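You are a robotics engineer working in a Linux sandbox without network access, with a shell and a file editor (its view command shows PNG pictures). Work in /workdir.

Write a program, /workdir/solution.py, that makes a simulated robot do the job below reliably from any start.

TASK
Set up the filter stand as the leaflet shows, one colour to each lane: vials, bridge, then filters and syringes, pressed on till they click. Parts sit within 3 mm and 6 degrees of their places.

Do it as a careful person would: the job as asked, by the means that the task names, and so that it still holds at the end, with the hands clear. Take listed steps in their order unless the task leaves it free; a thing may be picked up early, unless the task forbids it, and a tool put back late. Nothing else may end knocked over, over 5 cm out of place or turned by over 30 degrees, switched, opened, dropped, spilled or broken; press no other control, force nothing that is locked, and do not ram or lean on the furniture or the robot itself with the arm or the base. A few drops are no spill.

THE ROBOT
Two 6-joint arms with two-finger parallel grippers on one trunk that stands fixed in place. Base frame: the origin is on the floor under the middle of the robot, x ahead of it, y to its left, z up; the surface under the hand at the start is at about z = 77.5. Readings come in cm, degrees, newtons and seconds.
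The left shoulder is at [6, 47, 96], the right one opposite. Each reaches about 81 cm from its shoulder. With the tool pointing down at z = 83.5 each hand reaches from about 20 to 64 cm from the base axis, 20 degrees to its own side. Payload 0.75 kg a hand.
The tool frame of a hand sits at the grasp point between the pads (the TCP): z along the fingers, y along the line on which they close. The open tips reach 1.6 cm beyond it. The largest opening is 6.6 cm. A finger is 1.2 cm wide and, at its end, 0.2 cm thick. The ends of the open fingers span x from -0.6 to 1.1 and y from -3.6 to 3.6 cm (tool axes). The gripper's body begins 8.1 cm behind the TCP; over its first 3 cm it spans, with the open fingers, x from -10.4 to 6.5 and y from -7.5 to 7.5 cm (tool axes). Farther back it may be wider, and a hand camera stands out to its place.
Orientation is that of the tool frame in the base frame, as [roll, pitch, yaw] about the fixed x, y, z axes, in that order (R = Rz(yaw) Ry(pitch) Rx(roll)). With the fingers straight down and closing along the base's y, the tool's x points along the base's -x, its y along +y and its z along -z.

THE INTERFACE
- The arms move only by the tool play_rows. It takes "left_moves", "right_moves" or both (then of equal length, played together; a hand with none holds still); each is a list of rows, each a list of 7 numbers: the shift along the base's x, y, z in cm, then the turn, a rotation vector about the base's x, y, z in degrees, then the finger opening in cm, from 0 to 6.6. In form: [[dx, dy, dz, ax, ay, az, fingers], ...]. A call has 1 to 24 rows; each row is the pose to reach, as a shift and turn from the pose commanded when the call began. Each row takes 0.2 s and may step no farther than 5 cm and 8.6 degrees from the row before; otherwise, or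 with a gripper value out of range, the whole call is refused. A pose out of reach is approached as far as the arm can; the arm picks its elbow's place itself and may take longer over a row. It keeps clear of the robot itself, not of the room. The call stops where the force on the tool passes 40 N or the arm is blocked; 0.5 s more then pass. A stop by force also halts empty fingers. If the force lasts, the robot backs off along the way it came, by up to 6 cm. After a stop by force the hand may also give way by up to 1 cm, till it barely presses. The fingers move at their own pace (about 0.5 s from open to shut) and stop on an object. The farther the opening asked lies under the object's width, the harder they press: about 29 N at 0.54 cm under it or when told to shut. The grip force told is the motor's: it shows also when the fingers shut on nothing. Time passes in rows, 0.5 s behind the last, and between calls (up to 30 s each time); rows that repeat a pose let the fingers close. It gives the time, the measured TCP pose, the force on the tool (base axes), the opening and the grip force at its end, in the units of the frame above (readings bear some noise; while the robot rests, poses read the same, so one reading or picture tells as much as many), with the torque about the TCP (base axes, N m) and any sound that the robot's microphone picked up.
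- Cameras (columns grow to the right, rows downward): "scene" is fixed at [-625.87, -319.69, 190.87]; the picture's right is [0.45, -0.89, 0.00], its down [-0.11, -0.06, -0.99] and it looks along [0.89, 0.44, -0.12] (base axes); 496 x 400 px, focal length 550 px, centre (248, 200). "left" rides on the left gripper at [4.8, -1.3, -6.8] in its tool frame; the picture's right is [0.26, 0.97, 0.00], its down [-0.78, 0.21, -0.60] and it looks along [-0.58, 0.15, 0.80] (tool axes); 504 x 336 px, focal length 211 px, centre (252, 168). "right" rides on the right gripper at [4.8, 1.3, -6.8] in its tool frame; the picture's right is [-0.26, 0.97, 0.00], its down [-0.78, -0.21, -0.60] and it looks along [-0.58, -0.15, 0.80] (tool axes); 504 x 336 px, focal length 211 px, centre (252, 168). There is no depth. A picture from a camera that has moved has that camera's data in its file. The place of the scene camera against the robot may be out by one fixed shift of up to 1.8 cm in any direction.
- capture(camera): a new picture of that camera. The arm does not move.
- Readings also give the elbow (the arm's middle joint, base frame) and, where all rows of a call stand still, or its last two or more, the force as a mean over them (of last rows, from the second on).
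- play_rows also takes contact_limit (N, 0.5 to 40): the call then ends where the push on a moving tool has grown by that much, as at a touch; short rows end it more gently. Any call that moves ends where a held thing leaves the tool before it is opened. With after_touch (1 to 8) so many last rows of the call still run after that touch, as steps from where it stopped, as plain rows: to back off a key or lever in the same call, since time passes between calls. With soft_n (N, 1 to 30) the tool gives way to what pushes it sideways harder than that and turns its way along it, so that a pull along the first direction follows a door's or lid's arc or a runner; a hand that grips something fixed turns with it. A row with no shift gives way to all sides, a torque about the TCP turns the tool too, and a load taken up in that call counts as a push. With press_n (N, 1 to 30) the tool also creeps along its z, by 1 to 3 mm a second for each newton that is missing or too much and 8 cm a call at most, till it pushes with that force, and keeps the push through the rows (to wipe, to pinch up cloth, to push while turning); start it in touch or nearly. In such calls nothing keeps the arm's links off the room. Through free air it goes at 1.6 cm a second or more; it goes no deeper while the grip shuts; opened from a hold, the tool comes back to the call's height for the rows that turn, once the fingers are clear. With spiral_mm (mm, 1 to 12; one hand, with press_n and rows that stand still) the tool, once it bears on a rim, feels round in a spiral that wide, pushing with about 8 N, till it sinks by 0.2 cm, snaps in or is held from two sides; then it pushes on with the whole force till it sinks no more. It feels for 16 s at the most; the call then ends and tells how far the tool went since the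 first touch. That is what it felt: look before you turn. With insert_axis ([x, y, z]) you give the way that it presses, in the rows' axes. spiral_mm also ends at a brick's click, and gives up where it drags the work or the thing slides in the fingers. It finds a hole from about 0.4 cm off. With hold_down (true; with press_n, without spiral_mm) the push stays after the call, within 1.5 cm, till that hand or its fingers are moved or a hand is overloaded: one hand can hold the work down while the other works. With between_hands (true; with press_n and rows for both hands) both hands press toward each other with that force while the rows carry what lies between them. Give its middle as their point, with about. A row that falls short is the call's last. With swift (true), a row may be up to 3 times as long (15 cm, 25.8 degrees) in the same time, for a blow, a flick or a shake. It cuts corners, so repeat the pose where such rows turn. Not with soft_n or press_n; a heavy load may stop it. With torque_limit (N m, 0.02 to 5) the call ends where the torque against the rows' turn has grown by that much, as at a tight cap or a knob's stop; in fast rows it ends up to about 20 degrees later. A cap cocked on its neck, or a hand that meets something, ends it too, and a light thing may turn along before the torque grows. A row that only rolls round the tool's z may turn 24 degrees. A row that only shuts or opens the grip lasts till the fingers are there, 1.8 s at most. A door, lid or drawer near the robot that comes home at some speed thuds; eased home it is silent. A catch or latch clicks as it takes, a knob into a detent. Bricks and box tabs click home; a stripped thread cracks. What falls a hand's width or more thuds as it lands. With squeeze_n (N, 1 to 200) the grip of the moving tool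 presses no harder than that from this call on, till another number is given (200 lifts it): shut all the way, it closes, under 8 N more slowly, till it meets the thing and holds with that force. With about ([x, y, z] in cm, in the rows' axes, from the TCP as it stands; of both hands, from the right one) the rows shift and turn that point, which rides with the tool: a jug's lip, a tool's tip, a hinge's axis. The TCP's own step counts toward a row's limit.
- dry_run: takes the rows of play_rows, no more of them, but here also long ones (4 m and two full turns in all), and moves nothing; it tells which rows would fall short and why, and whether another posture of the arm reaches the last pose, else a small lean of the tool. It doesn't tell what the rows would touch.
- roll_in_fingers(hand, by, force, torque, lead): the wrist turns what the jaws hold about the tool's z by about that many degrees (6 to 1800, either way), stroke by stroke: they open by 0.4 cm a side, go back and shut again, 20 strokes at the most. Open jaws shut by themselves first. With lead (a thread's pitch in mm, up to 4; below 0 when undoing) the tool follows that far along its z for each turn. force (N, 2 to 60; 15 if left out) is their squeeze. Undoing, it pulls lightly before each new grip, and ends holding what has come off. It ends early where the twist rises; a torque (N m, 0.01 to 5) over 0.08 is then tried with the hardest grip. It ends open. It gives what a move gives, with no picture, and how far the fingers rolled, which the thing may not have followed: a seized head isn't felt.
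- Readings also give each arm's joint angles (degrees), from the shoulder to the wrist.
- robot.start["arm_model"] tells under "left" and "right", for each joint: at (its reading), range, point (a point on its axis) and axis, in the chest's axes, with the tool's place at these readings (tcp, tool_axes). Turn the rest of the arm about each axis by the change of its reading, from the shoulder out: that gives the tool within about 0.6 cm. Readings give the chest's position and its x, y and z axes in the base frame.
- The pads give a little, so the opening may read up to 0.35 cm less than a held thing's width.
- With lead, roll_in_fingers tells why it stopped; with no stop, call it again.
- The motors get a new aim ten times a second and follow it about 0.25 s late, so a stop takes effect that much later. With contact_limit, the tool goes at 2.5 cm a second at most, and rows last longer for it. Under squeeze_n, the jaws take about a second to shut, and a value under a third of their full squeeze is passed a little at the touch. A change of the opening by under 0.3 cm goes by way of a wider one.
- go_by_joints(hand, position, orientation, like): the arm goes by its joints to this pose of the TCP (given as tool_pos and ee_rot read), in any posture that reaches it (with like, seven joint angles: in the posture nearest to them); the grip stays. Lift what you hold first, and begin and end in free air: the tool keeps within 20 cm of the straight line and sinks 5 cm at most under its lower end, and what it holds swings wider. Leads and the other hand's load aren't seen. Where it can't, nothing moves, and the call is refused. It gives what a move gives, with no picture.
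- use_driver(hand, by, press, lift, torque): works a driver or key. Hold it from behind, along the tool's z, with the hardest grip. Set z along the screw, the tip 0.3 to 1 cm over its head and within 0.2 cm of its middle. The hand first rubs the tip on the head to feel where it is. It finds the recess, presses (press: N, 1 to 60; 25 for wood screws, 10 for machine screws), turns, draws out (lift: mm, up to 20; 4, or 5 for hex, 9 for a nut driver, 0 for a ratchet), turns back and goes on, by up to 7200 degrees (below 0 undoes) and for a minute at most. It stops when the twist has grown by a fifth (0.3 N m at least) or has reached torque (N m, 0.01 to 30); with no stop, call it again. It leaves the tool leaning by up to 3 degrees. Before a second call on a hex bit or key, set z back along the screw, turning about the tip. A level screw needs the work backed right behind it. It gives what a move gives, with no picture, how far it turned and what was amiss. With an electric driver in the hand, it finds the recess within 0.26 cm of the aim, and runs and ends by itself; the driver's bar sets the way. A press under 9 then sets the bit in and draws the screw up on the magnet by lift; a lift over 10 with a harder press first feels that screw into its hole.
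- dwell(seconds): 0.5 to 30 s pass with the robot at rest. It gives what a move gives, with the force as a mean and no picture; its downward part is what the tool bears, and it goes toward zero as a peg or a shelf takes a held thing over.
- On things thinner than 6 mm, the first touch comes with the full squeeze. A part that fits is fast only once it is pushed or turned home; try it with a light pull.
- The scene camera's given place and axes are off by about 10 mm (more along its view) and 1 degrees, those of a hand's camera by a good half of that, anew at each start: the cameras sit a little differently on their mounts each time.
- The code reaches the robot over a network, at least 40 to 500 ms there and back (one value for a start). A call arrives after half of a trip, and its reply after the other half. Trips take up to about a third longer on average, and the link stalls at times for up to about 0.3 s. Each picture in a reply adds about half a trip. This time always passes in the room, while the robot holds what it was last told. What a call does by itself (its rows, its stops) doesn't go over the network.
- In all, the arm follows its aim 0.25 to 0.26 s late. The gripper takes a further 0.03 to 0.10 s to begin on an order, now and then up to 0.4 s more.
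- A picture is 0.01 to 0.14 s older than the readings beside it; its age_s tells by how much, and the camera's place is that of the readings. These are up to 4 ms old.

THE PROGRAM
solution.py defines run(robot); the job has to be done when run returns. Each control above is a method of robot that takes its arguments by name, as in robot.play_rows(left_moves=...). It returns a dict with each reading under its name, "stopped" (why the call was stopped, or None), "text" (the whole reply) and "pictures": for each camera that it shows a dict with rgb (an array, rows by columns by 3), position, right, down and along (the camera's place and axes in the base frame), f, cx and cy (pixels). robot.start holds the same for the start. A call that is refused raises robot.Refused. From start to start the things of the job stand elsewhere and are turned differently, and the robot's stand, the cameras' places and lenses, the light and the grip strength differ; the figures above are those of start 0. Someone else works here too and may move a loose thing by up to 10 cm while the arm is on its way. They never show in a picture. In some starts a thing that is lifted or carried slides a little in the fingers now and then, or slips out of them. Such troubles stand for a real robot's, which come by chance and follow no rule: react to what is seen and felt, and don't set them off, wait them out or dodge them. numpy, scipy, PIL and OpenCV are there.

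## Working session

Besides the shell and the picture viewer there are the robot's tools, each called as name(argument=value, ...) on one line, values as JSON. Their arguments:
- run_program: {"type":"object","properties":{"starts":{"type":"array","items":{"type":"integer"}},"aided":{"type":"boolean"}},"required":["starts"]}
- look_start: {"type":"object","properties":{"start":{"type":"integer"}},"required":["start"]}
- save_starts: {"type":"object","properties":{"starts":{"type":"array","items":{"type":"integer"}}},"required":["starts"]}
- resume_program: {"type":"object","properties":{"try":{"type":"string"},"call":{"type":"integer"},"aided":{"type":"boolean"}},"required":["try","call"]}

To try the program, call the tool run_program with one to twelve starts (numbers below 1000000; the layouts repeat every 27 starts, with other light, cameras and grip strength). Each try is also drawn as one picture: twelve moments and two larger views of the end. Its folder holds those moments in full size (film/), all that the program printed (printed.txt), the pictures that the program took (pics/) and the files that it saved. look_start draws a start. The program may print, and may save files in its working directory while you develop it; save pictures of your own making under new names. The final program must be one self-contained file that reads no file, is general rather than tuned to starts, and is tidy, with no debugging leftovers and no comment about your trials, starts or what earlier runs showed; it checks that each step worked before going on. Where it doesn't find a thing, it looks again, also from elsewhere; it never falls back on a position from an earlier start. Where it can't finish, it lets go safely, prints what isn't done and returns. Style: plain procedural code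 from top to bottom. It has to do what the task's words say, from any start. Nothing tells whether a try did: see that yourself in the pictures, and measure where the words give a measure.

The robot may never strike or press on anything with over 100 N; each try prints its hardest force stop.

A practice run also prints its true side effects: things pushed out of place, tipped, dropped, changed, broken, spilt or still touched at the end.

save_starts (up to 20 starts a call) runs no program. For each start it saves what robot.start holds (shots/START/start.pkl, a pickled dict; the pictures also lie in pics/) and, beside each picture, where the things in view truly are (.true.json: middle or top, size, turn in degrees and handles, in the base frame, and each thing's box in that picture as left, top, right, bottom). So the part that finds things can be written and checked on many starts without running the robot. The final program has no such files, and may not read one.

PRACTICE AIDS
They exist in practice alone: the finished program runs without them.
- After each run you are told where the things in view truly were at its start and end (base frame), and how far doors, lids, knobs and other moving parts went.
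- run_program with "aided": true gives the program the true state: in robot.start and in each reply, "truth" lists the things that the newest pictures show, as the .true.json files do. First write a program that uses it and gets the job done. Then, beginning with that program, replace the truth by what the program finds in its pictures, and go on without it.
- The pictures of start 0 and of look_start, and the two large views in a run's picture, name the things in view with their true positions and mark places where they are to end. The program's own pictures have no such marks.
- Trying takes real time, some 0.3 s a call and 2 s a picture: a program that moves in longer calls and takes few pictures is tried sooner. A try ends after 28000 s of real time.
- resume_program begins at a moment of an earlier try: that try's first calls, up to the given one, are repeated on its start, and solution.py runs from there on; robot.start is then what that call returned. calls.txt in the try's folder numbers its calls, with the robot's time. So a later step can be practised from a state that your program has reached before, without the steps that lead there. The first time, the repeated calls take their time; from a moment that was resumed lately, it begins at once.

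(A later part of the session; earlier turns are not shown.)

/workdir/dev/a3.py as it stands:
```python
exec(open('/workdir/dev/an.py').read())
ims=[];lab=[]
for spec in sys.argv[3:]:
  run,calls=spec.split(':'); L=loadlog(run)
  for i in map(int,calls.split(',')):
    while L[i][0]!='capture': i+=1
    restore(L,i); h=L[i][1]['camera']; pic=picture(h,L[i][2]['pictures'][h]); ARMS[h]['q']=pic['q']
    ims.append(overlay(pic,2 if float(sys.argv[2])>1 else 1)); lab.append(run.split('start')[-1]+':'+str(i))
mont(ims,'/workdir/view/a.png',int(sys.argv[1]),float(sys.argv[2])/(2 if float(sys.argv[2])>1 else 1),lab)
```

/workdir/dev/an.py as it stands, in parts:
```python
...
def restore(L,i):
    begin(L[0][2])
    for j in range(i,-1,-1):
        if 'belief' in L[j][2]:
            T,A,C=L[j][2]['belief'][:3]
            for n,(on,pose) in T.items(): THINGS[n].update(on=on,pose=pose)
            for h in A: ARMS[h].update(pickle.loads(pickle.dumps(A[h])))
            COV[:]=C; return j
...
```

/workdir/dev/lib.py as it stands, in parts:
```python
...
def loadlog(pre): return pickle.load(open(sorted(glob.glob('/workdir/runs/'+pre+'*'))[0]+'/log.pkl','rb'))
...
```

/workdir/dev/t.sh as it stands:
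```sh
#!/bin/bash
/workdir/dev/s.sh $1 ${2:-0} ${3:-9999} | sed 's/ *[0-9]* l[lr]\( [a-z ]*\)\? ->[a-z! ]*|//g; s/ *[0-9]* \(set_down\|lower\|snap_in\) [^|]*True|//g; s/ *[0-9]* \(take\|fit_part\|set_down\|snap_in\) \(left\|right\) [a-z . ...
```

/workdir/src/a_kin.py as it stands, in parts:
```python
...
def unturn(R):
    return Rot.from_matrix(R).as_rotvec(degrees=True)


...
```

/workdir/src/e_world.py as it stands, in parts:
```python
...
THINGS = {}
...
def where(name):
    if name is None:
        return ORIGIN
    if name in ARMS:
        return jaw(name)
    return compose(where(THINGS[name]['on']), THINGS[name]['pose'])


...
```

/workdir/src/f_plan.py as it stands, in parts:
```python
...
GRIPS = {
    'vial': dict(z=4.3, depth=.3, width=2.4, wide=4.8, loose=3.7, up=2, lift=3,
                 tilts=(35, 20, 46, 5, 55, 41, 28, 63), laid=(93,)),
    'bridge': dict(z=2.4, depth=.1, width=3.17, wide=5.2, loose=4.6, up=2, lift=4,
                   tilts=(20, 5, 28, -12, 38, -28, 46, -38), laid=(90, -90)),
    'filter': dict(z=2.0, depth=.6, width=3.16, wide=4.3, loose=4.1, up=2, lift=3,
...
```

```bash
cd /workdir && cat src/e_world.py
```

```text
# ---------------------------------------------------------------- what is known of arms and things

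PARTS = [colour + ' ' + kind for kind in ('vial', 'filter', 'syringe') for colour in COLOURS]
SUPPORTS = ['stand', 'filter block', 'syringe block']
NAMES = ['stand', 'bridge'] + PARTS + SUPPORTS[1:] + ['monitor']
SIZE = 2 * 27 + 6 * len(NAMES)
CAL_SIGMA = np.r_[[2.5] * 6, .01, .7, .7, .5, .5, .2, .6, .6, .4, [.06] * 3, [.15] * 3]
SHAPE_SIGMA = np.array([.012, .012, .012, .06, .06, .06])
GRIPPED, SLIPPED, NUDGED = [.15, .03, .15, 1.5, 3, 1.5], [.4, .05, .4, 2, 8, 2], [.5, .5, 0, 0, 0, 3]
THINGS = {}
COV = np.zeros((SIZE, SIZE))


def reset_belief(states, sigma):
    COV[states] = COV[:, states] = 0
    COV[states, states] = np.diag(np.square(sigma))


def spread(name, pose, sigma):
    """The covariance of a thing's pose, from sigma along and about the axes of the hand or support it is on."""
    A = carry(pose) if THINGS[name]['on'] in ARMS else np.kron(np.eye(2), pose[1].T)
    cov = A @ np.diag(np.square(sigma)) @ A.T
    if THINGS[name]['colour'] is not None:
        cov[5] = cov[:, 5] = 0
    return cov


def loosen(name, sigma):
    """Allows for a thing having shifted."""
    thing = THINGS[name]
    COV[thing['states'], thing['states']] += spread(name, thing['pose'], sigma)


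def put(name, on, pose, sigma):
    """Takes a thing to be at this pose on the table (None), on another thing or in a hand."""
    THINGS[name].update(on=on, pose=pose)
    reset_belief(THINGS[name]['states'], np.zeros(6))
    loosen(name, sigma)


def known(kinds=None):
    return [name for name, thing in THINGS.items()
            if thing['pose'] is not None and (kinds is None or thing['kind'] in kinds)]


def where(name):
    if name is None:
        return ORIGIN
    if name in ARMS:
        return jaw(name)
    return compose(where(THINGS[name]['on']), THINGS[name]['pose'])


def root(name):
    """The hand that carries a thing, or else the thing at the bottom of its stack."""
    return name if name in ARMS or THINGS[name]['on'] is None else root(THINGS[name]['on'])


def slope(name, q=None):
    """How the pose of a thing, or of a hand at the readings q, depends on all that is estimated."""
    H = np.zeros((6, SIZE))
    if name in ARMS:
        arm = ARMS[name]
        q = arm['q'] if q is None else q
        back = np.kron(np.eye(2), true_pose(name, q, arm['cal'])[1].T)
        J = back @ jacobian(name, q + arm['cal'][:6])
        H[:, arm['states']] = np.c_[J, J * loads(name, q), back[:, :3], np.eye(6)]
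    elif name is not None:
        H = carry(THINGS[name]['pose']) @ slope(THINGS[name]['on'])
        H[:, THINGS[name]['states']] = np.eye(6)
    return H


def camera(pic):
    arm = ARMS[pic['hand']]
    return compose(true_pose(pic['hand'], pic['q'], arm['cal']), arm['camera'])


def camera_slope(pic):
    arm = ARMS[pic['hand']]
    H = carry(arm['camera']) @ slope(pic['hand'], pic['q'])
    H[:, arm['camera states']] = np.eye(6)
    return H


def relation(pic, name):
    rel = compose(invert(camera(pic)), where(name))
    return rel, slope(name) - carry(rel) @ camera_slope(pic)


def age(pic):
    """The part of the jaws' offset that no model explains fades as the posture changes."""
    arm = ARMS[pic['hand']]
    keep = np.exp(-.02 - norm(pic['q'] - arm['last seen']) / 50)
    states = slice(arm['states'].stop - 6, arm['states'].stop)
    arm['cal'][15:] *= keep
    COV[states] *= keep
    COV[:, states] *= keep
    COV[states, states] += np.diag((1 - keep ** 2) * CAL_SIGMA[15:] ** 2)
    arm['last seen'] = pic['q']


def weigh(pic, name, found):
    """The Kalman step that a fit asks for: its change of the state and of the covariance, and how surprising it is."""
    rel, H = relation(pic, name)
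    PH = COV @ H.T
    gap = pose_gap(rel, found['at'])
    if THINGS[name]['colour'] is not None:
        gap[5] = 0
    doubt = SHAPE_SIGMA + np.radians(norm(gap[3:])) * np.repeat([norm(gap[:3]), norm(gap[3:])], 3)
    damping = np.eye(6) + found['info'] @ (H @ PH + np.diag(doubt ** 2))
    force = np.linalg.solve(damping, found['pull'] + found['info'] @ gap)
    return PH @ force, PH @ np.linalg.solve(damping, found['info']) @ PH.T, force @ H @ PH @ force


def absorb(step, shrink):
    for arm in ARMS.values():
        arm['cal'] += step[arm['states']]
        arm['camera'] = nudge(arm['camera'], step[arm['camera states']])
    for name in known():
        THINGS[name]['pose'] = nudge(THINGS[name]['pose'], step[THINGS[name]['states']])
    COV[:] -= (shrink + shrink.T) / 2
    for name in known(MIDDLES):
        if THINGS[name]['on'] is None and fallen(name):
            keep_on_table(name)


# ---------------------------------------------------------------- finding things in pictures

HUES = [(3, 18), (47, 20), (131, 35), (219, 25)]
REST = {'stand': 0, 'bridge': 0, 'vial': 0, 'filter': 1.0, 'syringe': .8}
# The coloured piece of each part, and the area with which it shows; place of the rows of patches across and up
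TINT = {'vial': (VIAL['sleeve'], 9), 'filter': (FILTER['disc'], 4.5), 'syringe': (SYRINGE['sleeve'], 8)}
PATCH = {'stand': (-3.2, 1.94), 'bridge': (0, 2.84)}
# For a fallen part: where along it the middle of a coloured spot may be, and the tilts at which it comes to rest
MIDDLES = {'vial': (2.9,), 'filter': (1.45,), 'syringe': (6.7, 8.2), 'bridge': (2.8,)}
ATTITUDES = {'vial': (93, 53), 'filter': (35, 141), 'syringe': (87, 30), 'bridge': (-144, -90, 90, 144, 180)}
FAINT, FAIR, CLEAR = .38, .48, .55
OPAQUE = {'vial': 1, 'syringe': 4}
BARE, BARE_CORNER = np.zeros((34, 100), bool), np.array([26, -40])


def shot_pose(shot):
    axes = np.array([shot['right'], shot['down'], shot['along']]).T
    return np.array(shot['position'], float), Rot.from_matrix(axes).as_matrix()


def balanced(rgb):
    """A picture without its colour cast; most of the room is grey."""
    img = np.asarray(rgb, np.float32)
    pixels = img[::4, ::4].reshape(-1, 3)
    pixels = pixels[(pixels.min(1) > 35) & (pixels.max(1) < 245)]
    return img / np.median(pixels / pixels.mean(1, keepdims=True), 0).clip(.85, 1.15) if len(pixels) > 500 else img


def picture(h, shot):
    img = balanced(shot['rgb'])
    lens = np.array([shot['f'], shot['cx'] - .5, shot['cy'] - .5])
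    hue, saturation, value = cv2.split(cv2.cvtColor(cv2.GaussianBlur(img, (0, 0), .7) / 255, cv2.COLOR_RGB2HSV))
    blobs = []
    for colour, (middle, width) in enumerate(HUES):
        mask = (abs(wrap(hue - middle)) < width) & (saturation > .36) & (saturation * value > .09)
        labels, stats = cv2.connectedComponentsWithStats(mask.astype(np.uint8))[1:3]
        for k in np.flatnonzero(stats[1:, 4] > 12) + 1:
            pixels = np.argwhere(labels == k)[:, ::-1]
            blobs.append((colour, np.c_[(pixels - lens[1:]) / lens[0], np.ones(len(pixels))]))
    q = joints(h, *compose(shot_pose(shot), invert(ARMS[h]['mount'])))
    return dict(hand=h, img=img, lens=lens, blobs=blobs, fingers=fingers(ARMS[h]['opening'], 7.5), q=q)


def find_fingers(h, pics):
    """Learns how the camera sits on the hand from the open fingers in its pictures."""
    arm = ARMS[h]
    mean = dict(pics[0], img=np.mean([pic['img'] for pic in pics], 0))
    grey = cv2.GaussianBlur(np.log(mean['img'].mean(2) + 10), (0, 0), 1)
    edges, rel = finger_outline(arm['opening']), invert(arm['mount'])
    P, u, n = edge_normals(edges, *rel, mean['lens'])
    across = np.arange(-1.8, 1.85, .12)
    shifts = np.array([[x, y, z] for z in np.arange(-2.7, 2.8, .3) for x in across for y in across])
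    u = project((P + shifts[:, None]).reshape(-1, 3), mean['lens']).reshape(len(shifts), -1, 2)
    shift = shifts[np.clip(step_across(grey, u, 3 * n), -.5, .5).mean(1).argmax()]
    cov = carry(rel) @ np.diag([.3, .3, .8, .36, .36, .36]) @ carry(rel).T
    found = fit(mean, lambda _: edges, (rel[0] + shift, rel[1]), cov, 8, rel)
    if found and found['share'] > .4:
        rel, cov = found['rel'], np.linalg.inv(found['info'] + np.linalg.inv(cov))
    arm['camera'] = invert(rel)
    arm['camera cov'] = carry(arm['camera']) @ cov @ carry(arm['camera']).T + np.diag([.02 ** 2] * 3 + [.05 ** 2] * 3)


def viewer(pic, name):
    """A function that gives the edges of a thing which nothing hides, at any pose in this picture."""
    thing, back = THINGS[name], invert(camera(pic))
    kind = thing['kind']
    others = [(compose(back, where(other)), SOLIDS[THINGS[other]['kind']]) for other in known() if other != name]

    def edges_at(rel):
        eye, up = invert(rel)[0], back[1][:, 2] @ rel[1]
        edges = silhouette(eye, up) if kind == 'bridge' and up[2] < .7 else outline(kind, thing['colour'], eye)
        P = edges[0] @ rel[1].T + rel[0]
        keep = in_picture(project(P, pic['lens']), P[:, 2])
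        if kind == 'syringe' and thing['on'] not in ARMS:
            keep &= edges[3] < BRIGHT
        keep[keep] = ~hidden(eye, edges[0][keep], SOLIDS[kind][:OPAQUE.get(kind)], -.06)
        for pose, solids in [(invert(ARMS[pic['hand']]['camera']), pic['fingers'])] + others:
            if keep.any():
                keep[keep] = ~hidden(-pose[0] @ pose[1], (P[keep] - pose[0]) @ pose[1], solids, .06)
        return [v[keep] for v in edges]
    return edges_at


def fallen(name, pose=None):
    """Whether a loose thing, where it is or at this pose, has tipped over or come to rest on something else."""
    p, R = pose or where(name)
    propped = name == 'bridge' and p[2] + 12 * abs(R[2, 0]) > TABLE + .7
    return R[2, 2] < .94 or p[2] > TABLE + 1.6 or propped


def lying(kind, spot, yaw, tilt, middle):
    """The pose of a part that rests on the table at this tilt, with the given point of its axis over the spot."""
    R = rz(yaw) @ turn([tilt, 0, 0])
    return np.r_[spot[:2] - middle * R[:2, 2], TABLE - (CLOUDS[kind] @ R[2]).min()], R


def keep_on_table(name):
    """Where a fallen thing is believed to reach into the table, moves the belief out of it by the likeliest way."""
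    thing = THINGS[name]
    cov, points = COV[thing['states'], thing['states']], CLOUDS[thing['kind']]
    for _ in range(4):
        p, R = thing['pose']
        lowest = points[(points @ R[2]).argmin()]
        J, depth = np.r_[R[2], np.radians(np.cross(lowest, R[2]))], TABLE - .05 - p[2] - lowest @ R[2]
        thing['pose'] = nudge((p, R), cov @ J * max(0, depth) / (J @ cov @ J + .003))


def clutter(name):
    """A search tree of the spots on the table that other things take."""
    others = [other for other in known() if other != name and root(other) not in ARMS]
    points = [placed(CLOUDS[THINGS[other]['kind']], where(other))[:, :2] for other in others]
    return cKDTree(np.concatenate(points + [np.zeros((1, 2))]))


def slate_bars(pic, slate):
    """Place and bearing of the two clearest narrow bars in this map of the picture."""
    eye, axes = camera(pic)
    cells = np.moveaxis(np.mgrid[15:72:.4, -70:70:.4, TABLE + 2:TABLE + 3], 0, -1)[:, :, 0]
    u = project((cells.reshape(-1, 3) - eye) @ axes, pic['lens']).reshape(*cells.shape[:2], 2)
    plan, peaks = cv2.remap(slate, u.astype(np.float32), None, cv2.INTER_LINEAR), []
    for yaw in range(0, 180, 3):
        along, across = np.tensordot(rz(-yaw)[:2, :2], np.mgrid[-35:36, -35:36] * .4, 1)
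        strips = [(abs(along) < 12.6) & (abs(across - offset) < .7) for offset in (0, -3.2, 3.2)]
        middle, *beside = [cv2.filter2D(plan, -1, strip / strip.sum()) for strip in strips]
        score = middle - np.maximum(*beside)
        peaks.append((score.max(), cells.reshape(-1, 3)[score.argmax()], yaw))
    peaks = [top for k, top in enumerate(peaks) if top[0] > max(3, peaks[k - 1][0], peaks[(k + 1) % len(peaks)][0])]
    return [top[1:] for top in sorted(peaks, key=lambda top: -top[0])[:2]]


def tipped_bridges(pic):
    """Poses at which the bridge, on its side or on its back, would explain a blue-grey bar in the picture."""
    img, back, out = cv2.GaussianBlur(pic['img'], (0, 0), 1), invert(camera(pic)), []
    slate = np.clip(img[..., 2] - .94 * img[..., 0], 0, 24) * (img[..., 0] > .75 * img[..., 2])
    shifts = np.array([[x, y, 0] for x in np.arange(-9, 9.1, .5) for y in np.arange(-1.5, 1.6, .3)])
    for (spot, yaw), tilt in itertools.product(slate_bars(pic, slate), ATTITUDES['bridge']):
        options = []
        for angle in yaw + np.arange(-3, 3.1, 1.5):
            pose = lying('bridge', spot, angle, tilt, 2)
            rel, steps = compose(back, pose), shifts @ rz(angle).T
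            P, _, n = edge_normals(silhouette(invert(rel)[0], pose[1][2]), *rel, pic['lens'])
            u = project((P + (steps @ back[1].T)[:, None]).reshape(-1, 3), pic['lens']).reshape(len(steps), -1, 2)
            contrast = step_across(slate, u, -n * .4 * pic['lens'][0] / norm(rel[0])).clip(0).sum(1)
            options.append((contrast.max(), (pose[0] + steps[contrast.argmax()], pose[1])))
        out.append(max(options, key=lambda option: option[0])[1])
    return out


def coloured_spots(pic, colours, z, area, radius=0):
    """Colour and place of spots of about this area, were they at the height z; with radius, by a round thing's foot."""
    (eye, axes), spots = camera(pic), []
    for colour, rays in pic['blobs']:
        rays = rays @ axes.T
        ray = rays[np.argmin(rays[:, 2] / np.linalg.norm(rays, axis=1))] if radius else rays.mean(0)
        depth = (TABLE + z - eye[2]) / min(ray[2], -1e-3)
        spot = eye + depth * ray + radius * np.r_[ray[:2], 0] / norm(ray[:2])
        size = len(rays) * (depth / pic['lens'][0]) ** 2 / norm(ray)
        if colour in colours and 15 < spot[0] < 85 and abs(spot[1]) < 85 and .15 < size / area < 2.5:
            spots.append((colour, spot))
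    return spots


def patch_rows(pic, kind):
    """Level poses at which the stand or the bridge would explain pairs of coloured patches."""
    eye, spots, out = camera(pic)[0], coloured_spots(pic, range(4), PATCH[kind][1], 5.5), []
    pairs = [(a, b) for a in spots for b in spots if a[0] < b[0]]
    for (i, a), (j, b) in sorted(pairs, key=lambda pair: pair[0][0] - pair[1][0]):
        scale, R = (LANES[j] - LANES[i]) / max(norm(b - a), .1), rz(bearing(b - a))
        p = eye + ((a + b) / 2 - eye) * (scale if j - i > 1 else 1) - R @ [(LANES[i] + LANES[j]) / 2, *PATCH[kind]]
        if .7 < scale < 1.3 and all(norm(p - other[0]) > 4 or norm(R - other[1]) > .3 for other in out):
            out.append((p, R))
    return out


def guesses(pic, name, tipped):
    """Poses at which a thing, upright or fallen, would explain something in the picture."""
    kind, colour = THINGS[name]['kind'], THINGS[name]['colour']
    if not tipped and kind in PATCH:
        return patch_rows(pic, kind)
    if not tipped:
        (radius, z, _), area = TINT[kind]
        spots = coloured_spots(pic, [colour], REST[kind] + z, area, radius)
        return [(np.r_[spot[:2], TABLE + REST[kind]], EYE) for _, spot in spots]
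    if kind == 'bridge':
        return tipped_bridges(pic) + patch_rows(pic, kind)
    poses = []
    for tilt, middle, shelf in itertools.product(ATTITUDES[kind], MIDDLES[kind], [None] + known(SUPPORTS + ['bridge'])):
< truncated lines 317-328 >
def looseness(name, pose, tipped):
    """How far a thing that merely stands or lies somewhere may be from this pose."""
    kind = THINGS[name]['kind']
    if tipped:
        return np.array([5, 5, 3, 12, 12, 20] if pose[0][2] > TABLE + 2 else [5, 5, 1.2, 7, 7, 20])
    if kind in TINT:
        return np.array([5, 5, .3 if kind == 'vial' else .05, .7, .7, 0])
    return np.array([5, 5, .03, .1, .1, 20])


def settled(pose, name, tipped):
    """The pose of a thing that hasn't fallen, set level on the table or in its block."""
    level = np.r_[pose[0][:2], TABLE + REST.get(THINGS[name]['kind'], 0)], rz(bearing(pose[1][:, 0]))
    return pose if tipped else level


def set_loose(name, pose, share=1.0):
    """Takes a thing to stand or lie about at this pose."""
    tipped = fallen(name, pose)
    put(name, None, settled(pose, name, tipped), looseness(name, pose, tipped) * share)


def candidates(pic, name, near=None, tipped=False):
    """All good fits of a thing to the picture, if need be only within near cm of its last place."""
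    view, H, edges_at, out = camera(pic), camera_slope(pic), viewer(pic, name), []
    for pose in guesses(pic, name, tipped):
        rel, rest = compose(invert(view), pose), settled(pose, name, tipped)
        cov = carry(rel) @ H @ COV @ H.T @ carry(rel).T + np.diag(SHAPE_SIGMA ** 2)
        if near is not None and norm((pose[0] - where(name)[0])[:2]) > near + 3 * np.sqrt(cov[0, 0] + cov[1, 1]):
            continue
        width = np.clip(pic['lens'][0] / norm(rel[0]) * (1.5 if THINGS[name]['kind'] in PATCH else .7), 3.5, 14)
        cov, prior = cov + spread(name, pose, looseness(name, rest, tipped)), compose(invert(view), rest)
        found = fit(pic, edges_at, rel, cov, width, prior)
        if tipped and convincing(found, .3):
            found = fit(pic, edges_at, found['rel'], cov, 3, prior)
        white = tipped and name == 'bridge' and convincing(found, .7) and found['count'] >= 35
        if white or (convincing(found, CLEAR) and found['tinted'] >= 40):
            found.update(pose=settled(compose(view, found['rel']), name, tipped),
                         score=found['count'] * found['match'] ** 4)
            out.append(found)
    return out


def track(pic, name, match=FAIR):
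    """Refines the belief by a thing that shows where it is expected. Gives None if it can't show there at all."""
    rel, H = relation(pic, name)
    cov = H @ COV @ H.T + np.diag(SHAPE_SIGMA ** 2)
    edges_at = viewer(pic, name)
    edges = edges_at(rel)
    if len(edges[0]) < 24:
        return None
    J = edge_slopes(edges, rel, pic['lens'])[2]
    blur = np.sqrt(np.einsum('ni,ij,nj->n', J, cov, J).max())
    found = fit(pic, edges_at, rel, cov, np.clip(2.5 * blur + 1.5, 3, pic['lens'][0] / norm(rel[0]) + 3))
    if convincing(found, match):
        step, shrink, surprise = weigh(pic, name, found)
        if surprise < 30:
            absorb(step, shrink)
            explain(pic, outline('bridge', None, None) if SLATE in edges[3] else edges, found['rel'])
            if THINGS[name]['on'] is None and THINGS[name]['kind'] in ('vial', 'filter'):
                tell_ends(pic, name, found['rel'])
            return True
    return False


def tell_ends(pic, name, rel):
    """Sums what speaks for a part's top being its top: a vial's narrow neck, a filter's white face.

    Turns the belief over where the sum speaks against it.
    """
    thing, middle = THINGS[name], MIDDLES[THINGS[name]['kind']][0] * UP
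    eye = invert(rel)[0] - middle
    steep, across = eye[2] / norm(eye), rz(bearing(eye))[:, 1]

    def colours(points):
        u = project(points @ rel[1].T + rel[0], pic['lens']).astype(np.float32)
        return cv2.remap(pic['img'], u[None], None, cv2.INTER_LINEAR, borderMode=cv2.BORDER_REPLICATE)[0] + 10
    if thing['kind'] == 'vial':
        light = [[[np.log(colours(s * r * across + span((z - .2) * UP, (z + .2) * UP)).mean()) for r in (1.26, 1.6)]
                  for s in (-1, 1)] for z in (.55, 5.35)]
        foot, neck = np.minimum(abs(np.diff(light)), .3).mean((1, 2))
        thing['ends'] += (foot - neck) * (1 - steep ** 2)
    else:
        face = colours(ring(0, FILTER['disc'][2 if steep > 0 else 1], .75, 16, 0)[0])
        thing['ends'] += (np.median(face.min(1) / face.max(1)) - .65) * steep
    if thing['ends'] < 0:
        thing['ends'] *= -1
        set_loose(name, compose(thing['pose'], (2 * middle, turn([180, 0, 0]))), .2)


def tell_lanes(pic):
    """Which end of a fallen bridge is which shows only in its colours. Turns the belief round if they say so."""
    rel, evidence = relation(pic, 'bridge')[0], 0
    eye = invert(rel)[0]
    for k, x in enumerate(LANES):
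        P = placed(ring(x, BRIDGE['deck'], 1.1, 12, k)[0], rel)
        u = project(P, pic['lens'])
        colours = pic['img'][tuple(u[in_picture(u, P[:, 2])].astype(int).T[::-1])] + 10
        evidence += (colours @ (CHANNELS[k] - CHANNELS[3 - k]) / colours.max(1)).sum() / 12
    if evidence < -.6 and eye[2] - BRIDGE['deck'] > .2 * norm(eye):
        thing = THINGS['bridge']
        sigma = GRIPPED if thing['on'] else [.3, .3, .2, 2, 2, 2]
        put('bridge', thing['on'], compose(thing['pose'], (np.zeros(3), rz(180))), sigma)


def notice_slip(pic, name):
    """Moves the belief if a part shows clearly better as slid in the fingers, or swung about their closing line."""
    thing, edges_at = THINGS[name], viewer(pic, name)
    hand = invert(ARMS[thing['on']]['camera'])
    down = -jaw(thing['on'])[1][2] * [1, 0, 1]

    def slid(drop, angle, sigma):
        rel = compose(hand, compose((drop * down, ry(angle)), thing['pose']))
        return fit(pic, edges_at, rel, spread(name, thing['pose'], sigma) + np.diag(SHAPE_SIGMA ** 2), 6)
    still = slid(0, 0, GRIPPED)
    angles = (0,) if convincing(still) else (0, -8, 8, -16, 16, -26, 26, -38, 38)
    fits = [slid(drop, angle, SLIPPED) for drop in (0, .4, -.4, .8, 1.3) for angle in angles]
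    best = max((found for found in fits if convincing(found, FAINT)), key=lambda found: found['count'], default=None)
    if best and best['count'] > 1.15 * (still['count'] if still else 0) + 4:
        put(name, thing['on'], compose(invert(hand), best['rel']), GRIPPED)


def explain(pic, edges, rel):
    """Takes the coloured spots that belong to a thing out of those that are still to be explained."""
    P = edges[0] @ rel[1].T + rel[0]
    for colour in range(4):
        u = (P[:, :2] / P[:, 2:])[edges[3] == colour].astype(np.float32)
        if len(u) > 2:
            rim = cv2.convexHull(u)
            pic['blobs'] = [(k, rays) for k, rays in pic['blobs']
                            if k != colour or cv2.pointPolygonTest(rim, rays[:, :2].mean(0).tolist(), False) < 0]


def refind(pic, name, near):
    """Looks for a loose thing round its last place, and takes it as moved only if nothing else explains it."""
    last, tipped = where(name), fallen(name)
    fits = [f for f in candidates(pic, name, near, tipped) if f['pose'][1][:, 2] @ last[1][:, 2] > 0]
    if not fits:
        return False
    found = max(fits, key=lambda f: f['score'])
    turned = THINGS[name]['colour'] is None and abs(pose_gap(last, found['pose'])[5]) > 20
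    if tipped or turned or weigh(pic, name, found)[2] > 30:
        set_loose(name, found['pose'])
    absorb(*weigh(pic, name, found)[:2])
    return True


def retrack(pic, name):
    """Tracks a thing anew, allowing for the stand or block under it having been nudged."""
    before = COV.copy()
    loosen(root(name), NUDGED)
    if track(pic, name, CLEAR):
        return True
    COV[:] = before
    return False


def agree(a, b):
    return norm(b[0] - a[0]) < 3 and a[1][:, 2] @ b[1][:, 2] > .95


def discover(name, pics, least=0.0, attitudes=(False,)):
    """Places a thing where most pictures agree on it, if their support is enough."""
    found = [[f for tipped in attitudes for f in candidates(pic, name, None, tipped)] for pic in pics]
    best = least, None, None
    for pic, f in ((pic, f) for pic, fits in zip(pics, found) for f in fits):
        alike = [[g['score'] for g in fits if agree(f['pose'], g['pose'])] for fits in found]
        support = f['score'] + sum(max(scores, default=0) for scores in alike)
        best = max(best, (support, pic, f), key=lambda option: option[0])
    pic, f = best[1:]
    if f:
        set_loose(name, f['pose'])
        age(pic)
        absorb(*weigh(pic, name, f)[:2])
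    return f is not None


def nearest_first(pics, name):
    return sorted(pics, key=lambda pic: norm(camera(pic)[0] - where(name)[0]))


def recover(name, pics, least):
    """Finds a thing that may have fallen in the pictures, and which way round it lies."""
    if not discover(name, pics, least, (False, True)):
        return False
    THINGS[name]['ends'] = .05 if fallen(name) else .4
    loosen(name, [0, 0, .15, .6, .6, 0])
    for pic in nearest_first(pics, name):
        age(pic)
        track(pic, name)
    return True


def place_block(kind):
    """The block lies under the row of parts that stand in it."""
    spots = np.array([where(name)[0] for name in known([kind])])
    if len(spots) > 1:
        along = np.linalg.svd(spots[:, :2] - spots[:, :2].mean(0))[2][0]
        offsets = spots[:, :2] @ along
        middle = spots[:, :2].mean(0) + along * ((offsets.min() + offsets.max()) / 2 - offsets.mean())
        put(kind + ' block', None, (np.r_[middle, TABLE], rz(bearing(along))), [.3, .3, .03, .1, .1, 2])


def follow_block(kind, before, seen):
    """Where parts have moved and their block is gone from its place, it has taken the unseen ones along."""
    names = [name for name in known([kind, kind + ' block']) if THINGS[name]['on'] is None and not fallen(name)]
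    shown = [name for name in names if seen[name]]
    old, new = np.array([before[name] for name in shown]), np.array([where(name)[0] for name in shown])
    if shown and not seen[kind + ' block'] and norm(new - old) > 1.5:
        R = rz(bearing(new[-1] - new[0]) - bearing(old[-1] - old[0]))
        for name in set(names) - set(shown):
            pose = new.mean(0) + R @ (where(name)[0] - old.mean(0)), R @ where(name)[1]
            set_loose(name, pose, np.array([.12, .12, 1, 1, 1, .2]))


def screen_rays(pic):
    """Eye and direction of rays through a picture, each with 1 where it meets dark blue and -1 where something else."""
    img = cv2.resize(pic['img'], None, fx=1 / 8, fy=1 / 8, interpolation=cv2.INTER_AREA) + 1
    light = img.mean(2) / np.percentile(img.mean(2), 95)
    blue = img[..., 2] / img[..., :2].mean(2)
    blue = (blue > 1.14 * np.median(blue[light > .25])) & (img[..., 0] > .75 * img[..., 1])
    blue = (blue & (light > .14) & (light < .4)).astype(np.uint8)
    signs = np.where(cv2.morphologyEx(blue, cv2.MORPH_OPEN, np.ones((2, 2), np.uint8)), 1, np.where(light > .3, -1, 0))
    cells, (eye, axes) = np.argwhere(signs), camera(pic)
    rays = np.c_[(8 * cells[:, ::-1] + 3.5 - pic['lens'][1:]) / pic['lens'][0], np.ones(len(cells))] @ axes.T
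    return np.c_[np.tile(eye, (len(rays), 1)), rays, signs[tuple(cells.T)]]


def place_monitor(pics):
    """Lays the monitor's screen over the dark blue in the pictures."""
    sights = [rays for rays in map(screen_rays, pics) if (rays[:, 6] > 0).sum() > 10]
    if not sights:
        return
    eyes, rays, signs = np.split(np.concatenate(sights), [3, 6], 1)
    best = 0, np.array([55.0, 0, TABLE]), -90
    grids = ((24, 90), 3, range(-60, 61, 10)), ((6, 6), 1, range(-18, 19, 3)), ((2, 2), .4, range(-5, 6))
    for reach, step, sweep in grids:
        middle, yaw = best[1:]
        for R in [rz(yaw + angle) for angle in sweep]:
            E, V, slides = (eyes - middle) @ R, rays @ R, np.arange(-reach[1], reach[1] + .1, step)
            for y in np.arange(-reach[0], reach[0] + .1, step):
                t = (y - E[:, 1]) / V[:, 1]
                level = (t > 0) & (abs(E[:, 2] + t * V[:, 2] - 20.5) < 12.5)
                scores = (abs((E[:, 0] + t * V[:, 0])[level] - slides[:, None]) < 15) @ signs[level, 0]
                if scores.max() > best[0]:
                    best = scores.max(), middle + R @ [slides[scores.argmax()], y, 0], bearing(R[:, 0])
    if best[0] > .4 * (signs > 0).sum():
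        put('monitor', None, (best[1], rz(best[2])), np.zeros(6))


def map_table(pics):
    """Marks the square centimetres of the table that are bare but for the things of the job."""
    cells = np.c_[np.argwhere(np.ones_like(BARE)) + BARE_CORNER, np.full(BARE.size, TABLE)]
    votes = np.zeros(len(cells))
    for pic in pics:
        eye, axes = camera(pic)
        Y = (cells - eye) @ axes
        u = project(Y, pic['lens'])
        seen = in_picture(u, Y[:, 2]) & (u[:, 1] < 115)
        if seen.sum() > 200:
            column, row = u[seen].astype(int).T
            light = pic['img'][row, column].max(1)
            vote = np.where(light < 1.7 * np.percentile(light, 30), 1, -.6)
            for name in known(['bridge', 'vial']):
                back = invert(where(name))
                vote[hidden(placed(eye, back), placed(cells[seen], back), SOLIDS[THINGS[name]['kind']], .7)] = .01
            votes[seen] += vote
    BARE[:] = cv2.erode((votes > 0).reshape(BARE.shape).astype(np.uint8), np.ones((3, 3), np.uint8))


def study(pics):
    """Finds the things in a round of pictures, and with them the errors of the arms."""
    for name in ['stand', 'bridge'] + PARTS:
        for pic in nearest_first(pics, name) if discover(name, pics) else []:
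            age(pic)
            tinted = (viewer(pic, name)(relation(pic, name)[0])[3] < BRIGHT).sum()
            if tinted >= 40 and track(pic, name) is False:
                found = max(candidates(pic, name, 1), key=lambda f: f['score'], default=None)
                if found and weigh(pic, name, found)[2] < 30:
                    absorb(*weigh(pic, name, found)[:2])


def begin_belief():
    for arm in ARMS.values():
        reset_belief(arm['states'], CAL_SIGMA)
        reset_belief(arm['camera states'], np.zeros(6))
        COV[arm['camera states'], arm['camera states']] = arm['camera cov']


def begin(start):
    note(start)
    for k, (h, arm) in enumerate(ARMS.items()):
        mount = compose(invert(read_pose(start, h)), shot_pose(start['pictures'][h]))
        arm.update({'command': arm['q'].copy(), 'lead': np.zeros(6), 'exact': False, 'grip': 6.6, 'cal': np.zeros(21),
                    'mount': mount, 'camera': mount, 'last seen': arm['q'],
                    'states': slice(27 * k, 27 * k + 21), 'camera states': slice(27 * k + 21, 27 * k + 27)})
    for k, name in enumerate(NAMES):
        colour, kind = (COLOURS.index(name.split()[0]), name.split()[1]) if name in PARTS else (None, name)
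        THINGS[name] = dict(kind=kind, colour=colour, pose=None, on=None, ends=np.inf, misses=0,
                            states=slice(54 + 6 * k, 60 + 6 * k))
```

```bash
cd /workdir && python3 dev/a3.py 3 1 055_start294:205,216,220,234,240,244 2>&1 | tail -3; cat > dev/q1.py <<'E'
exec(open('/workdir/dev/an.py').read())
L=loadlog('055_start294')
for i in range(203,262):
    n,kw,r=L[i]
    if 'belief' in r:
        restore(L,i); print(i,'belief', [(nm, THINGS[nm]['on'], np.round(where(nm)[0],1), np.round(unturn(where(nm)[1]),0)) for nm in ('stand','bridge') if THINGS[nm]['pose'] is not None])
    elif n!='capture':
        print(i,n,len(kw.get('left_moves',[])),np.round(r['left_tool_pos'],1),np.round(r['left_wrist_force']),round(r['left_opening'],2),r.get('heard'),(r.get('stopped') or '')[:40])
E
python3 dev/q1.py
```

```text
    a, b, z, hole = (BLOCKS[kind][key] for key in ('length', 'width', 'top', 'hole'))
                     ~~~~~~^^^^^^
KeyError: 'monitor'
203 play_rows 4 [46.  24.3 80.2] [ 6. -1. -1.] 3.14 None 
204 play_rows 6 [45.9 24.4 83.7] [-1.  1. -9.] 3.14 None 
205 play_rows 6 [52.3 25.3 92.4] [-16.   5.  -3.] 3.14 None 
206 belief [('stand', None, array([58.8, 22.1, 77.5]), array([ 0.,  0., 87.])), ('bridge', 'left', array([52. , 22.7, 89.5]), array([-0., -0., 87.]))]
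207 play_rows 6 [59.3 24.9 92.5] [-22.   5.  -3.] 0.0 None 
208 play_rows 5 [59.3 25.  92.4] [-16.   5.  -5.] 0.0 None stopped in row 2 (left hand): the held t
209 play_rows 4 [59.3 25.  92.5] [-1.  1. -0.] 4.01 None 
210 play_rows 2 [59.4 24.9 92.7] [-13.   3.  -6.] 4.01 None 
211 go_by_joints 0 [59.4 24.9 92.7] [ 5. -1.  0.] 4.01 None 
212 play_rows 22 [ 23.   43.3 104. ] [6. 1. 4.] 4.01 None 
213 belief [('stand', None, array([58.8, 22.1, 77.5]), array([ 0.,  0., 87.]))]
214 play_rows 9 [ 26.7  27.6 107.8] [-4.  8. -9.] 4.01 None 
215 belief [('stand', None, array([58.8, 22.1, 77.5]), array([ 0.,  0., 87.]))]
216 play_rows 6 [ 23.9  15.7 104.1] [-5.  9. -6.] 4.01 None 
217 belief [('stand', None, array([58.8, 22.1, 77.5]), array([ 0.,  0., 87.]))]
218 play_rows 12 [ 33.1   2.9 106.2] [-10.  16.  -8.] 4.01 None 
219 belief [('stand', None, array([58.8, 22.1, 77.5]), array([ 0.,  0., 87.]))]
220 play_rows 9 [ 37.   11.9 105. ] [  9. -13.   5.] 4.01 None 
221 belief [('stand', None, array([58.8, 22.1, 77.5]), array([ 0.,  0., 87.]))]
222 play_rows 10 [ 34.7  14.8 102.9] [ 6. -8.  2.] 4.01 None 
223 belief [('stand', None, array([58.8, 22.1, 77.5]), array([ 0.,  0., 87.]))]
224 play_rows 17 [ 20.7  30.5 108.1] [ 5. -7.  6.] 4.01 None 
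225 belief [('stand', None, array([58.8, 22.1, 77.5]), array([ 0.,  0., 87.]))]
226 play_rows 10 [ 23.   43.3 104. ] [ 6. -2.  6.] 4.01 None 
227 belief [('stand', None, array([58.8, 22.1, 77.5]), array([ 0.,  0., 87.]))]
228 play_rows 9 [ 26.7  27.7 107.8] [-5.  6. -5.] 4.01 None 
229 belief [('stand', None, array([58.8, 22.1, 77.5]), array([ 0.,  0., 87.]))]
230 play_rows 6 [ 23.8  15.6 104.2] [-5. 11. -6.] 4.01 None 
231 belief [('stand', None, array([58.8, 22.1, 77.5]), array([ 0.,  0., 87.]))]
232 play_rows 12 [ 33.1   2.9 106.1] [-10.  15.  -8.] 4.01 None 
233 belief [('stand', None, array([58.8, 22.1, 77.5]), array([ 0.,  0., 87.]))]
234 play_rows 9 [ 37.   11.8 105. ] [ 4. -7. -1.] 4.01 None 
235 belief [('stand', None, array([58.8, 22.1, 77.5]), array([ 0.,  0., 87.]))]
236 play_rows 10 [ 34.8  14.8 102.9] [ 10. -12.   2.] 4.01 None 
237 belief [('stand', None, array([58.8, 22.1, 77.5]), array([ 0.,  0., 87.]))]
238 play_rows 17 [ 20.8  30.5 108.1] [ 6. -6.  4.] 4.01 None 
239 belief [('stand', None, array([58.8, 22.1, 77.5]), array([ 0.,  0., 87.]))]
240 play_rows 17 [59.4 31.4 96.3] [-22.   5.  -5.] 5.21 None 
241 belief [('stand', None, array([58.8, 22.1, 77.4]), array([ 0.,  0., 87.])), ('bridge', None, array([58.9, 22.1, 84.6]), array([-0., -0., 88.]))]
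242 play_rows 4 [59.4 31.3 93.3] [22. -5.  3.] 5.21 None 
243 belief [('stand', None, array([58.8, 22.1, 77.4]), array([ 0.,  0., 87.])), ('bridge', None, array([58.9, 22.1, 84.6]), array([-0., -0., 88.]))]
244 play_rows 10 [59.5 31.  87.6] [ 5. -1.  4.] 5.21 None 
245 belief [('stand', None, array([58.8, 22.1, 77.4]), array([ 0.,  0., 87.])), ('bridge', None, array([58.9, 22.1, 84.6]), array([-0., -0., 88.]))]
246 play_rows 3 [59.4 30.9 87.1] [-9.  1.  2.] 5.21 None 
247 play_rows 4 [59.4 31.  87.1] [-4.  0.  1.] 3.15 None 
248 play_rows 6 [59.  30.6 89.7] [ -9.  -1. -19.] 3.15 None 
249 play_rows 24 [59.  30.7 89.5] [-9.  3. -8.] 3.15 None stopped in row 4 (left hand): the force 
250 go_by_joints 0 [59.  30.8 89.4] [-6.  2. -8.] 3.15 None 
251 play_rows 24 [58.9 30.9 89.2] [-8.  4. -9.] 3.15 None stopped in row 5 (left hand): the force 
252 go_by_joints 0 [59. 31. 89.] [-5.  2. -8.] 3.15 None 
253 play_rows 24 [58.9 31.  88.9] [-7.  2. -6.] 3.15 None stopped in row 5 (left hand): the force 
254 go_by_joints 0 [59.  31.  88.8] [ 5. -1. -2.] 3.15 None 
255 play_rows 24 [58.9 31.  88.8] [-5.  1. -3.] 3.15 None stopped in row 4 (left hand): the force 
256 go_by_joints 0 [58.9 31.  88.6] [-1. -0. -5.] 3.15 None 
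257 play_rows 24 [58.9 31.  88.7] [-4.  1. -3.] 3.15 None stopped in row 4 (left hand): the force 
258 go_by_joints 0 [58.9 31.1 88.4] [-5.  1. -6.] 3.15 None 
259 play_rows 24 [58.9 31.  88.7] [-3.  0. -4.] 3.15 None stopped in row 5 (left hand): the force 
260 go_by_joints 0 [58.9 31.  88.7] [ 7. -1. -1.] 3.15 None 
261 play_rows 9 [49.2 33.6 86.2] [ 2. -2. -4.] 3.23 None stopped in row 9 (left hand): the force 
```

```bash
cd /workdir && cat dev/x19.py dev/x20.py; cat dev/rs.sh; sed -n 310,330p src/e_world.py; sed -n 1,120p src/b_shape.py
```

```text
# ---- dev only: lets chosen parts go in mid-carry
DROP = {}
_travel0 = travel
def travel(h, pose):
    if 'rng' not in DROP and 'stand' in known():
        rng = DROP['rng'] = np.random.default_rng(int(abs(where('stand')[0][0]) * 1000))
        DROP['names'] = [COLOURS[rng.integers(4)] + ' ' + kind for kind in DROP_KINDS if kind != 'bridge'] + ['bridge'] * ('bridge' in DROP_KINDS)
    name = carried(h)
    if name in DROP.get('names', []):
        DROP['names'].remove(name)
        stops = find_way(h, aim(h, *pose, ARMS[h]['cal']))
        if stops:
            path = eased(h, stops); n = max(1, int(len(path) * DROP['rng'].uniform(.05, .9)))
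            follow(h, path[:n]); say('DROP', name, where(name)[0])
            ARMS[h]['grip'] = ARMS[h]['opening'] + 1.0; inch(h, np.zeros(6), 4); set_grip(h, 0)
            ARMS[h].update(command=ARMS[h]['q'].copy(), lead=np.zeros(6), exact=False)
            return False
    return _travel0(h, pose)


# ---- dev only: stops after the bridge
_deliver0 = deliver
def deliver(name):
    _deliver0(name)
    if not unfinished('bridge'): FAILURES.extend([('stand', None, None)] * 2)
#!/bin/bash
# rs.sh TAG CALL [lost names]
cd /workdir
(cat src/*.py dev/res.py; cat <<P
_begin = begin
def _resumed():
    global begin
    begin = _begin
    L = pickle.load(open('/workdir/runs/$1/log.pkl', 'rb')); LOG[0] = L[0]; j = min(i for i in range(len(L)) if 'belief' in L[i][2])
    resume(ROBOT['it'], '$1', j); map_table([picture(k['camera'], r['pictures'][k['camera']]) for n, k, r in L[:j + 1] if n == 'capture']); bare = BARE.copy()
    resume(ROBOT['it'], '$1', $2); BARE[:] = bare
    for n in [$3]: THINGS[n].update(on=None, pose=None)
    for h in ARMS:
        ARMS[h].update(command=ARMS[h]['q'].copy(), exact=False, grip=min(6.6, max(4, ARMS[h]["opening"]))); synchronise(h); set_grip(h, ARMS[h]['grip'])
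    SOUNDS[:] = ['snap'] * len([n for n in known(SNAPPING) if THINGS[n]['on'] == seat(n)[0]])
    if ${4:-0}:
        for n in PARTS[4:]: FAILURES.extend([(n, None, None)] * 5)
    $5
survey = _resumed
begin = lambda start: None
P
cat dev/tail.py) > solution.py
        (radius, z, _), area = TINT[kind]
        spots = coloured_spots(pic, [colour], REST[kind] + z, area, radius)
        return [(np.r_[spot[:2], TABLE + REST[kind]], EYE) for _, spot in spots]
    if kind == 'bridge':
        return tipped_bridges(pic) + patch_rows(pic, kind)
    poses = []
    for tilt, middle, shelf in itertools.product(ATTITUDES[kind], MIDDLES[kind], [None] + known(SUPPORTS + ['bridge'])):
        level = placed(SOLIDS[shelf][0][3], where(shelf))[:, 2].max() - TABLE if shelf else 0
        height = level + placed(middle * UP, lying(kind, UP, 0, tilt, middle))[2] - TABLE
        for _, spot in coloured_spots(pic, [colour], height, 8):
            under = placed(np.array([[*spot[:2], TABLE + level]]), invert(where(shelf)))
            if spot[0] < 70 and (shelf is None or distance(under, SOLIDS[shelf]) < .5):
                poses += [backed(lying(kind, spot, yaw, tilt, middle), 0, level) for yaw in range(0, 360, 20)]
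    return poses


def convincing(found, match=FAIR):
    return found is not None and found['match'] > match and found['share'] > .7 * match and found['count'] >= 14


def looseness(name, pose, tipped):


# ---------------------------------------------------------------- shapes of the things

# An edge shows in one channel: as one of the lanes' colours, as bright, as dark, or as the bridge's blue-grey
COLOURS = ['red', 'yellow', 'green', 'blue']
BRIGHT, DARK, SLATE = 4, 5, 6
CHANNELS = np.array([[1, -.5, -.5], [.5, .5, -1], [-.5, 1, -.5], [-.6, -.4, 1],
                     [1 / 3] * 3, [-1 / 3] * 3, [-.7, 0, 1]], np.float32)
# Sizes, from the middle of each thing's foot. Lengths and widths are half ones; a round piece is radius, foot, top.
STAND = dict(length=12.83, width=4.82, top=1.9, post=11.3, well=1.49, patch=(1.6, -4.3, -2.1))
BRIDGE = dict(length=12.61, width=1.61, deck=2.82, eye=.43, patch=(1.6, 1.4))
VIAL = dict(sleeve=(1.42, 1.33, 4.52))
FILTER = dict(disc=(1.645, 1.0, 1.9), fillet=.09, face=1.05)
SYRINGE = dict(tip=(.213, .07, .7), barrel=(.852, .986, 4.5), piston=(.764, 3.694, 4.5), sleeve=(.875, 4.874, 8.455),
               rod=(.54, 9.3, 11.877), thumb=(.928, 11.877, 12.11))
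BLOCKS = {'filter block': dict(length=10.62, width=3.22, top=2.0, hole=.6),
          'syringe block': dict(length=10.62, width=3.22, top=4.8, hole=.98)}
LANES = (np.arange(4) - 1.5) * 5.0
SLOTS = (np.arange(4) - 1.5) * 5.2


def hull(points):
    """A convex solid: its planes, middle, radius and points."""
    points = np.array(points, float)
    middle = (points.min(0) + points.max(0)) / 2
    planes = np.unique(ConvexHull(points).equations.round(6), axis=0)
    return planes, middle, np.linalg.norm(points - middle, axis=1).max(), points


def span(a, b):
    return np.linspace(a, b, 2 + int(norm(np.subtract(b, a))))


def hexahedron(corners):
    corners = np.array(corners, float)
    wires = [span(corners[i], corners[i + k]) for k in (1, 2, 4) for i in range(8) if not i & k]
    return (*hull(corners)[:3], np.concatenate(wires))


def box(a, b, z0, z1, x=0.0, y=0.0):
    return hexahedron([[x + i * a, y + j * b, z] for i in (-1, 1) for j in (-1, 1) for z in (z0, z1)])


def rod(r, z0, z1, x=0.0):
    return hull([[x + r * np.cos(a), r * np.sin(a), z] for a in np.arange(16) * np.pi / 8 for z in span(z0, z1)])


def cloud(solids):
    points = np.concatenate([solid[3] for solid in solids])
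    return points[np.unique(np.round(points / .7), axis=0, return_index=True)[1]]


SOLIDS = {
    'stand': [box(12.85, 4.85, 0, 1.88)]
    + [rod(r, 1.9, z, x) for x in (-11.3, 11.3) for r, z in ((.75, 7.2), (.4, 10.1))],
    'bridge': [box(12.6, 1.6, 1.6, 2.82)] + [box(1.3, 1.6, 0, 1.6, x) for x in (-11.3, 11.3)]
    + [rod(r, *ends, x) for x in LANES for r, ends in ((.5, (2.8, 3.6)), (.17, (.05, 1.6)))],
    'vial': [rod(1.4, 1.4, 4.5), rod(1.4, 0, 5.7)],
    'filter': [rod(1.57, 1.15, 1.9), rod(.5, 1.8, 2.8), rod(.2, 0, 1.0)],
    'syringe': [rod(.84, 4.9, 8.4), rod(.44, 8.2, 12.0), rod(.8, 12.0, 12.1), rod(.7, 1.2, 3.7), rod(1.3, 8.8, 9.05),
                rod(.84, 1.1, 4.9), rod(.2, 0, 1.0)],
    'filter block': [box(10.6, 3.2, 0, 2.0)],
    'syringe block': [box(10.6, 3.2, 0, 4.8)],
    'monitor': [box(18.3, 3.2, 4.5, 36.3, 0, .5), box(10, 9.8, 0, 2.5, 0, 2.8)],
}
CLOUDS = {kind: cloud(solids) for kind, solids in SOLIDS.items()}


def side(a, b, n, inward, channel):
    """Edge samples: points, tangents, the way into the feature, and the colour channel it shows in."""
    a, b = np.array(a, float), np.array(b, float)
    t = .12 + .76 * (np.arange(n) + .5) / n
    tangent, inward = (b - a) / norm(b - a), np.array(inward, float)
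    return a + t[:, None] * (b - a), np.tile(tangent, (n, 1)), np.tile(inward, (n, 1)), np.full(n, channel)


def frame(x0, x1, y0, y1, z, channel, n=6, m=6):
    return ([side([x0, y, z], [x1, y, z], n, [0, s, 0], channel) for y, s in ((y0, 1), (y1, -1))]
            + [side([x, y0, z], [x, y1, z], m, [s, 0, 0], channel) for x, s in ((x0, 1), (x1, -1))])


def ring(x, z, r, n, channel, way=1):
    a = np.arange(n) * 2 * np.pi / n
    u = np.c_[np.cos(a), np.sin(a), 0 * a]
    return [x, 0, z] + r * u, np.cross(UP, u), -way * u, np.full(n, channel)


def drum(r, z0, z1, channel, eye, n=40, m=8, ends=(0, 1), capped=True):
    """The outline of an upright cylinder, or of a mere sleeve, as seen from eye."""
    out = []
    for end in ends:
        z = (z0, z1)[end]
        P, T, I, K = ring(0, z, r, n, channel)
        wall = ((P - eye) * I).sum(1) > 0
        cap = capped and (eye[2] > z if end else eye[2] < z)
        I = I if cap else np.tile(UP * (-1 if end else 1), (n, 1))
        out.append([v[wall != cap] for v in (P, T, I, K)])
    d = np.hypot(eye[0], eye[1])
    for s in (-1, 1) if d > 1.05 * r else ():
        a = np.arctan2(eye[1], eye[0]) + s * np.arccos(r / d)
        u = np.array([np.cos(a), np.sin(a), 0])
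        out.append(side(r * u + z0 * UP, r * u + z1 * UP, m, -u, channel))
    return out


def rounded(parts, fillet, eye):
    """An outline grown by the radius of its rounded edges."""
    P, T, I, K = (np.concatenate(v) for v in zip(*parts))
    n = np.cross(T, P - eye)
    n *= -np.sign((n * I).sum(1))[:, None] / np.linalg.norm(n, axis=1, keepdims=True)
    return [(P + fillet * n, T, -n, K)]


def slab(a, b, z, eye):
    """The outline of a white block on the dark table."""
    out = []
    for u, v in (([a, 0, 0], [0, b, 0]), ([-a, 0, 0], [0, b, 0]), ([0, b, 0], [a, 0, 0]), ([0, -b, 0], [a, 0, 0])):
        u, v = np.array(u), np.array(v)
        near = (eye - u) @ u > 0
```

```bash
cd /workdir && cp -r src dev/src_055 && cat > dev/q2.py <<'E'
exec(open('/workdir/dev/an.py').read())
import glob,collections
out=collections.defaultdict(list)
for d in sorted(glob.glob('/workdir/runs/055_*'))[:10]+sorted(glob.glob('/workdir/runs/054_*')):
    L=loadlog(d.split('/')[-1])
    for i,(n,kw,r) in enumerate(L):
        if n=='play_rows' and r.get('state') and L[i-1][0]=='play_rows' and not L[i-1][2].get('state'):
            h='left' if 'left_moves' in kw else 'right'
            nm=list(r['state'])[0]
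            out[nm.split()[-1]].append(r[h+'_tool_pos'][2]-L[i-1][2][h+'_tool_pos'][2])
for k,v in out.items(): print(k,GRIPS[k]['lift'],len(v),np.percentile(v,[0,5,50,95,100]))
E
python3 dev/q2.py; grep -h "!!" runs/0[345]*/trace.txt | sed 's/^ *[0-9]* *//; s/row [0-9]*/row N/; s/left\|right/H/' | cut -c1-130 | sort | uniq -c | sort -rn | head -20
```

```text
vial 3 92 [2.53 2.6  2.74 2.97 3.51]
bridge 4 43 [3.21 3.3  3.47 3.71 3.9 ]
filter 3 40 [2.6  2.63 2.74 2.91 3.01]
syringe 5.5 40 [5.05 5.09 5.23 5.5  5.91]
    616 !! play_rows None snap 
     48 !! play_rows None snap, pop 
     40 !! play_rows None thud 
     17 !! play_rows stopped in row N (H hand): the force on the tool passed its limit at 40 N (the readings are from after the stop); the
     17 !! play_rows None pop 
     11 !! play_rows stopped in row N (H hand): the held thing left the tool; the commanded pose is now the measured one None 
      7 !! play_rows None None REACH
      2 !! play_rows None thud, thud, thud 
      2 !! play_rows None thud, thud 
      1 !! play_rows stopped in row N (H hand): the held thing left the tool; the commanded pose is now the measured one thud 
      1 !! play_rows stopped in row N (H hand): the force on the tool passed its limit at 54 N (the readings are from after the stop); the
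      1 !! play_rows stopped in row N (H hand): the force on the tool passed its limit at 51 N (the readings are from after the stop); the
      1 !! play_rows stopped in row N (H hand): the force on the tool passed its limit at 50 N (the readings are from after the stop); the
      1 !! play_rows None snap, snap 
```

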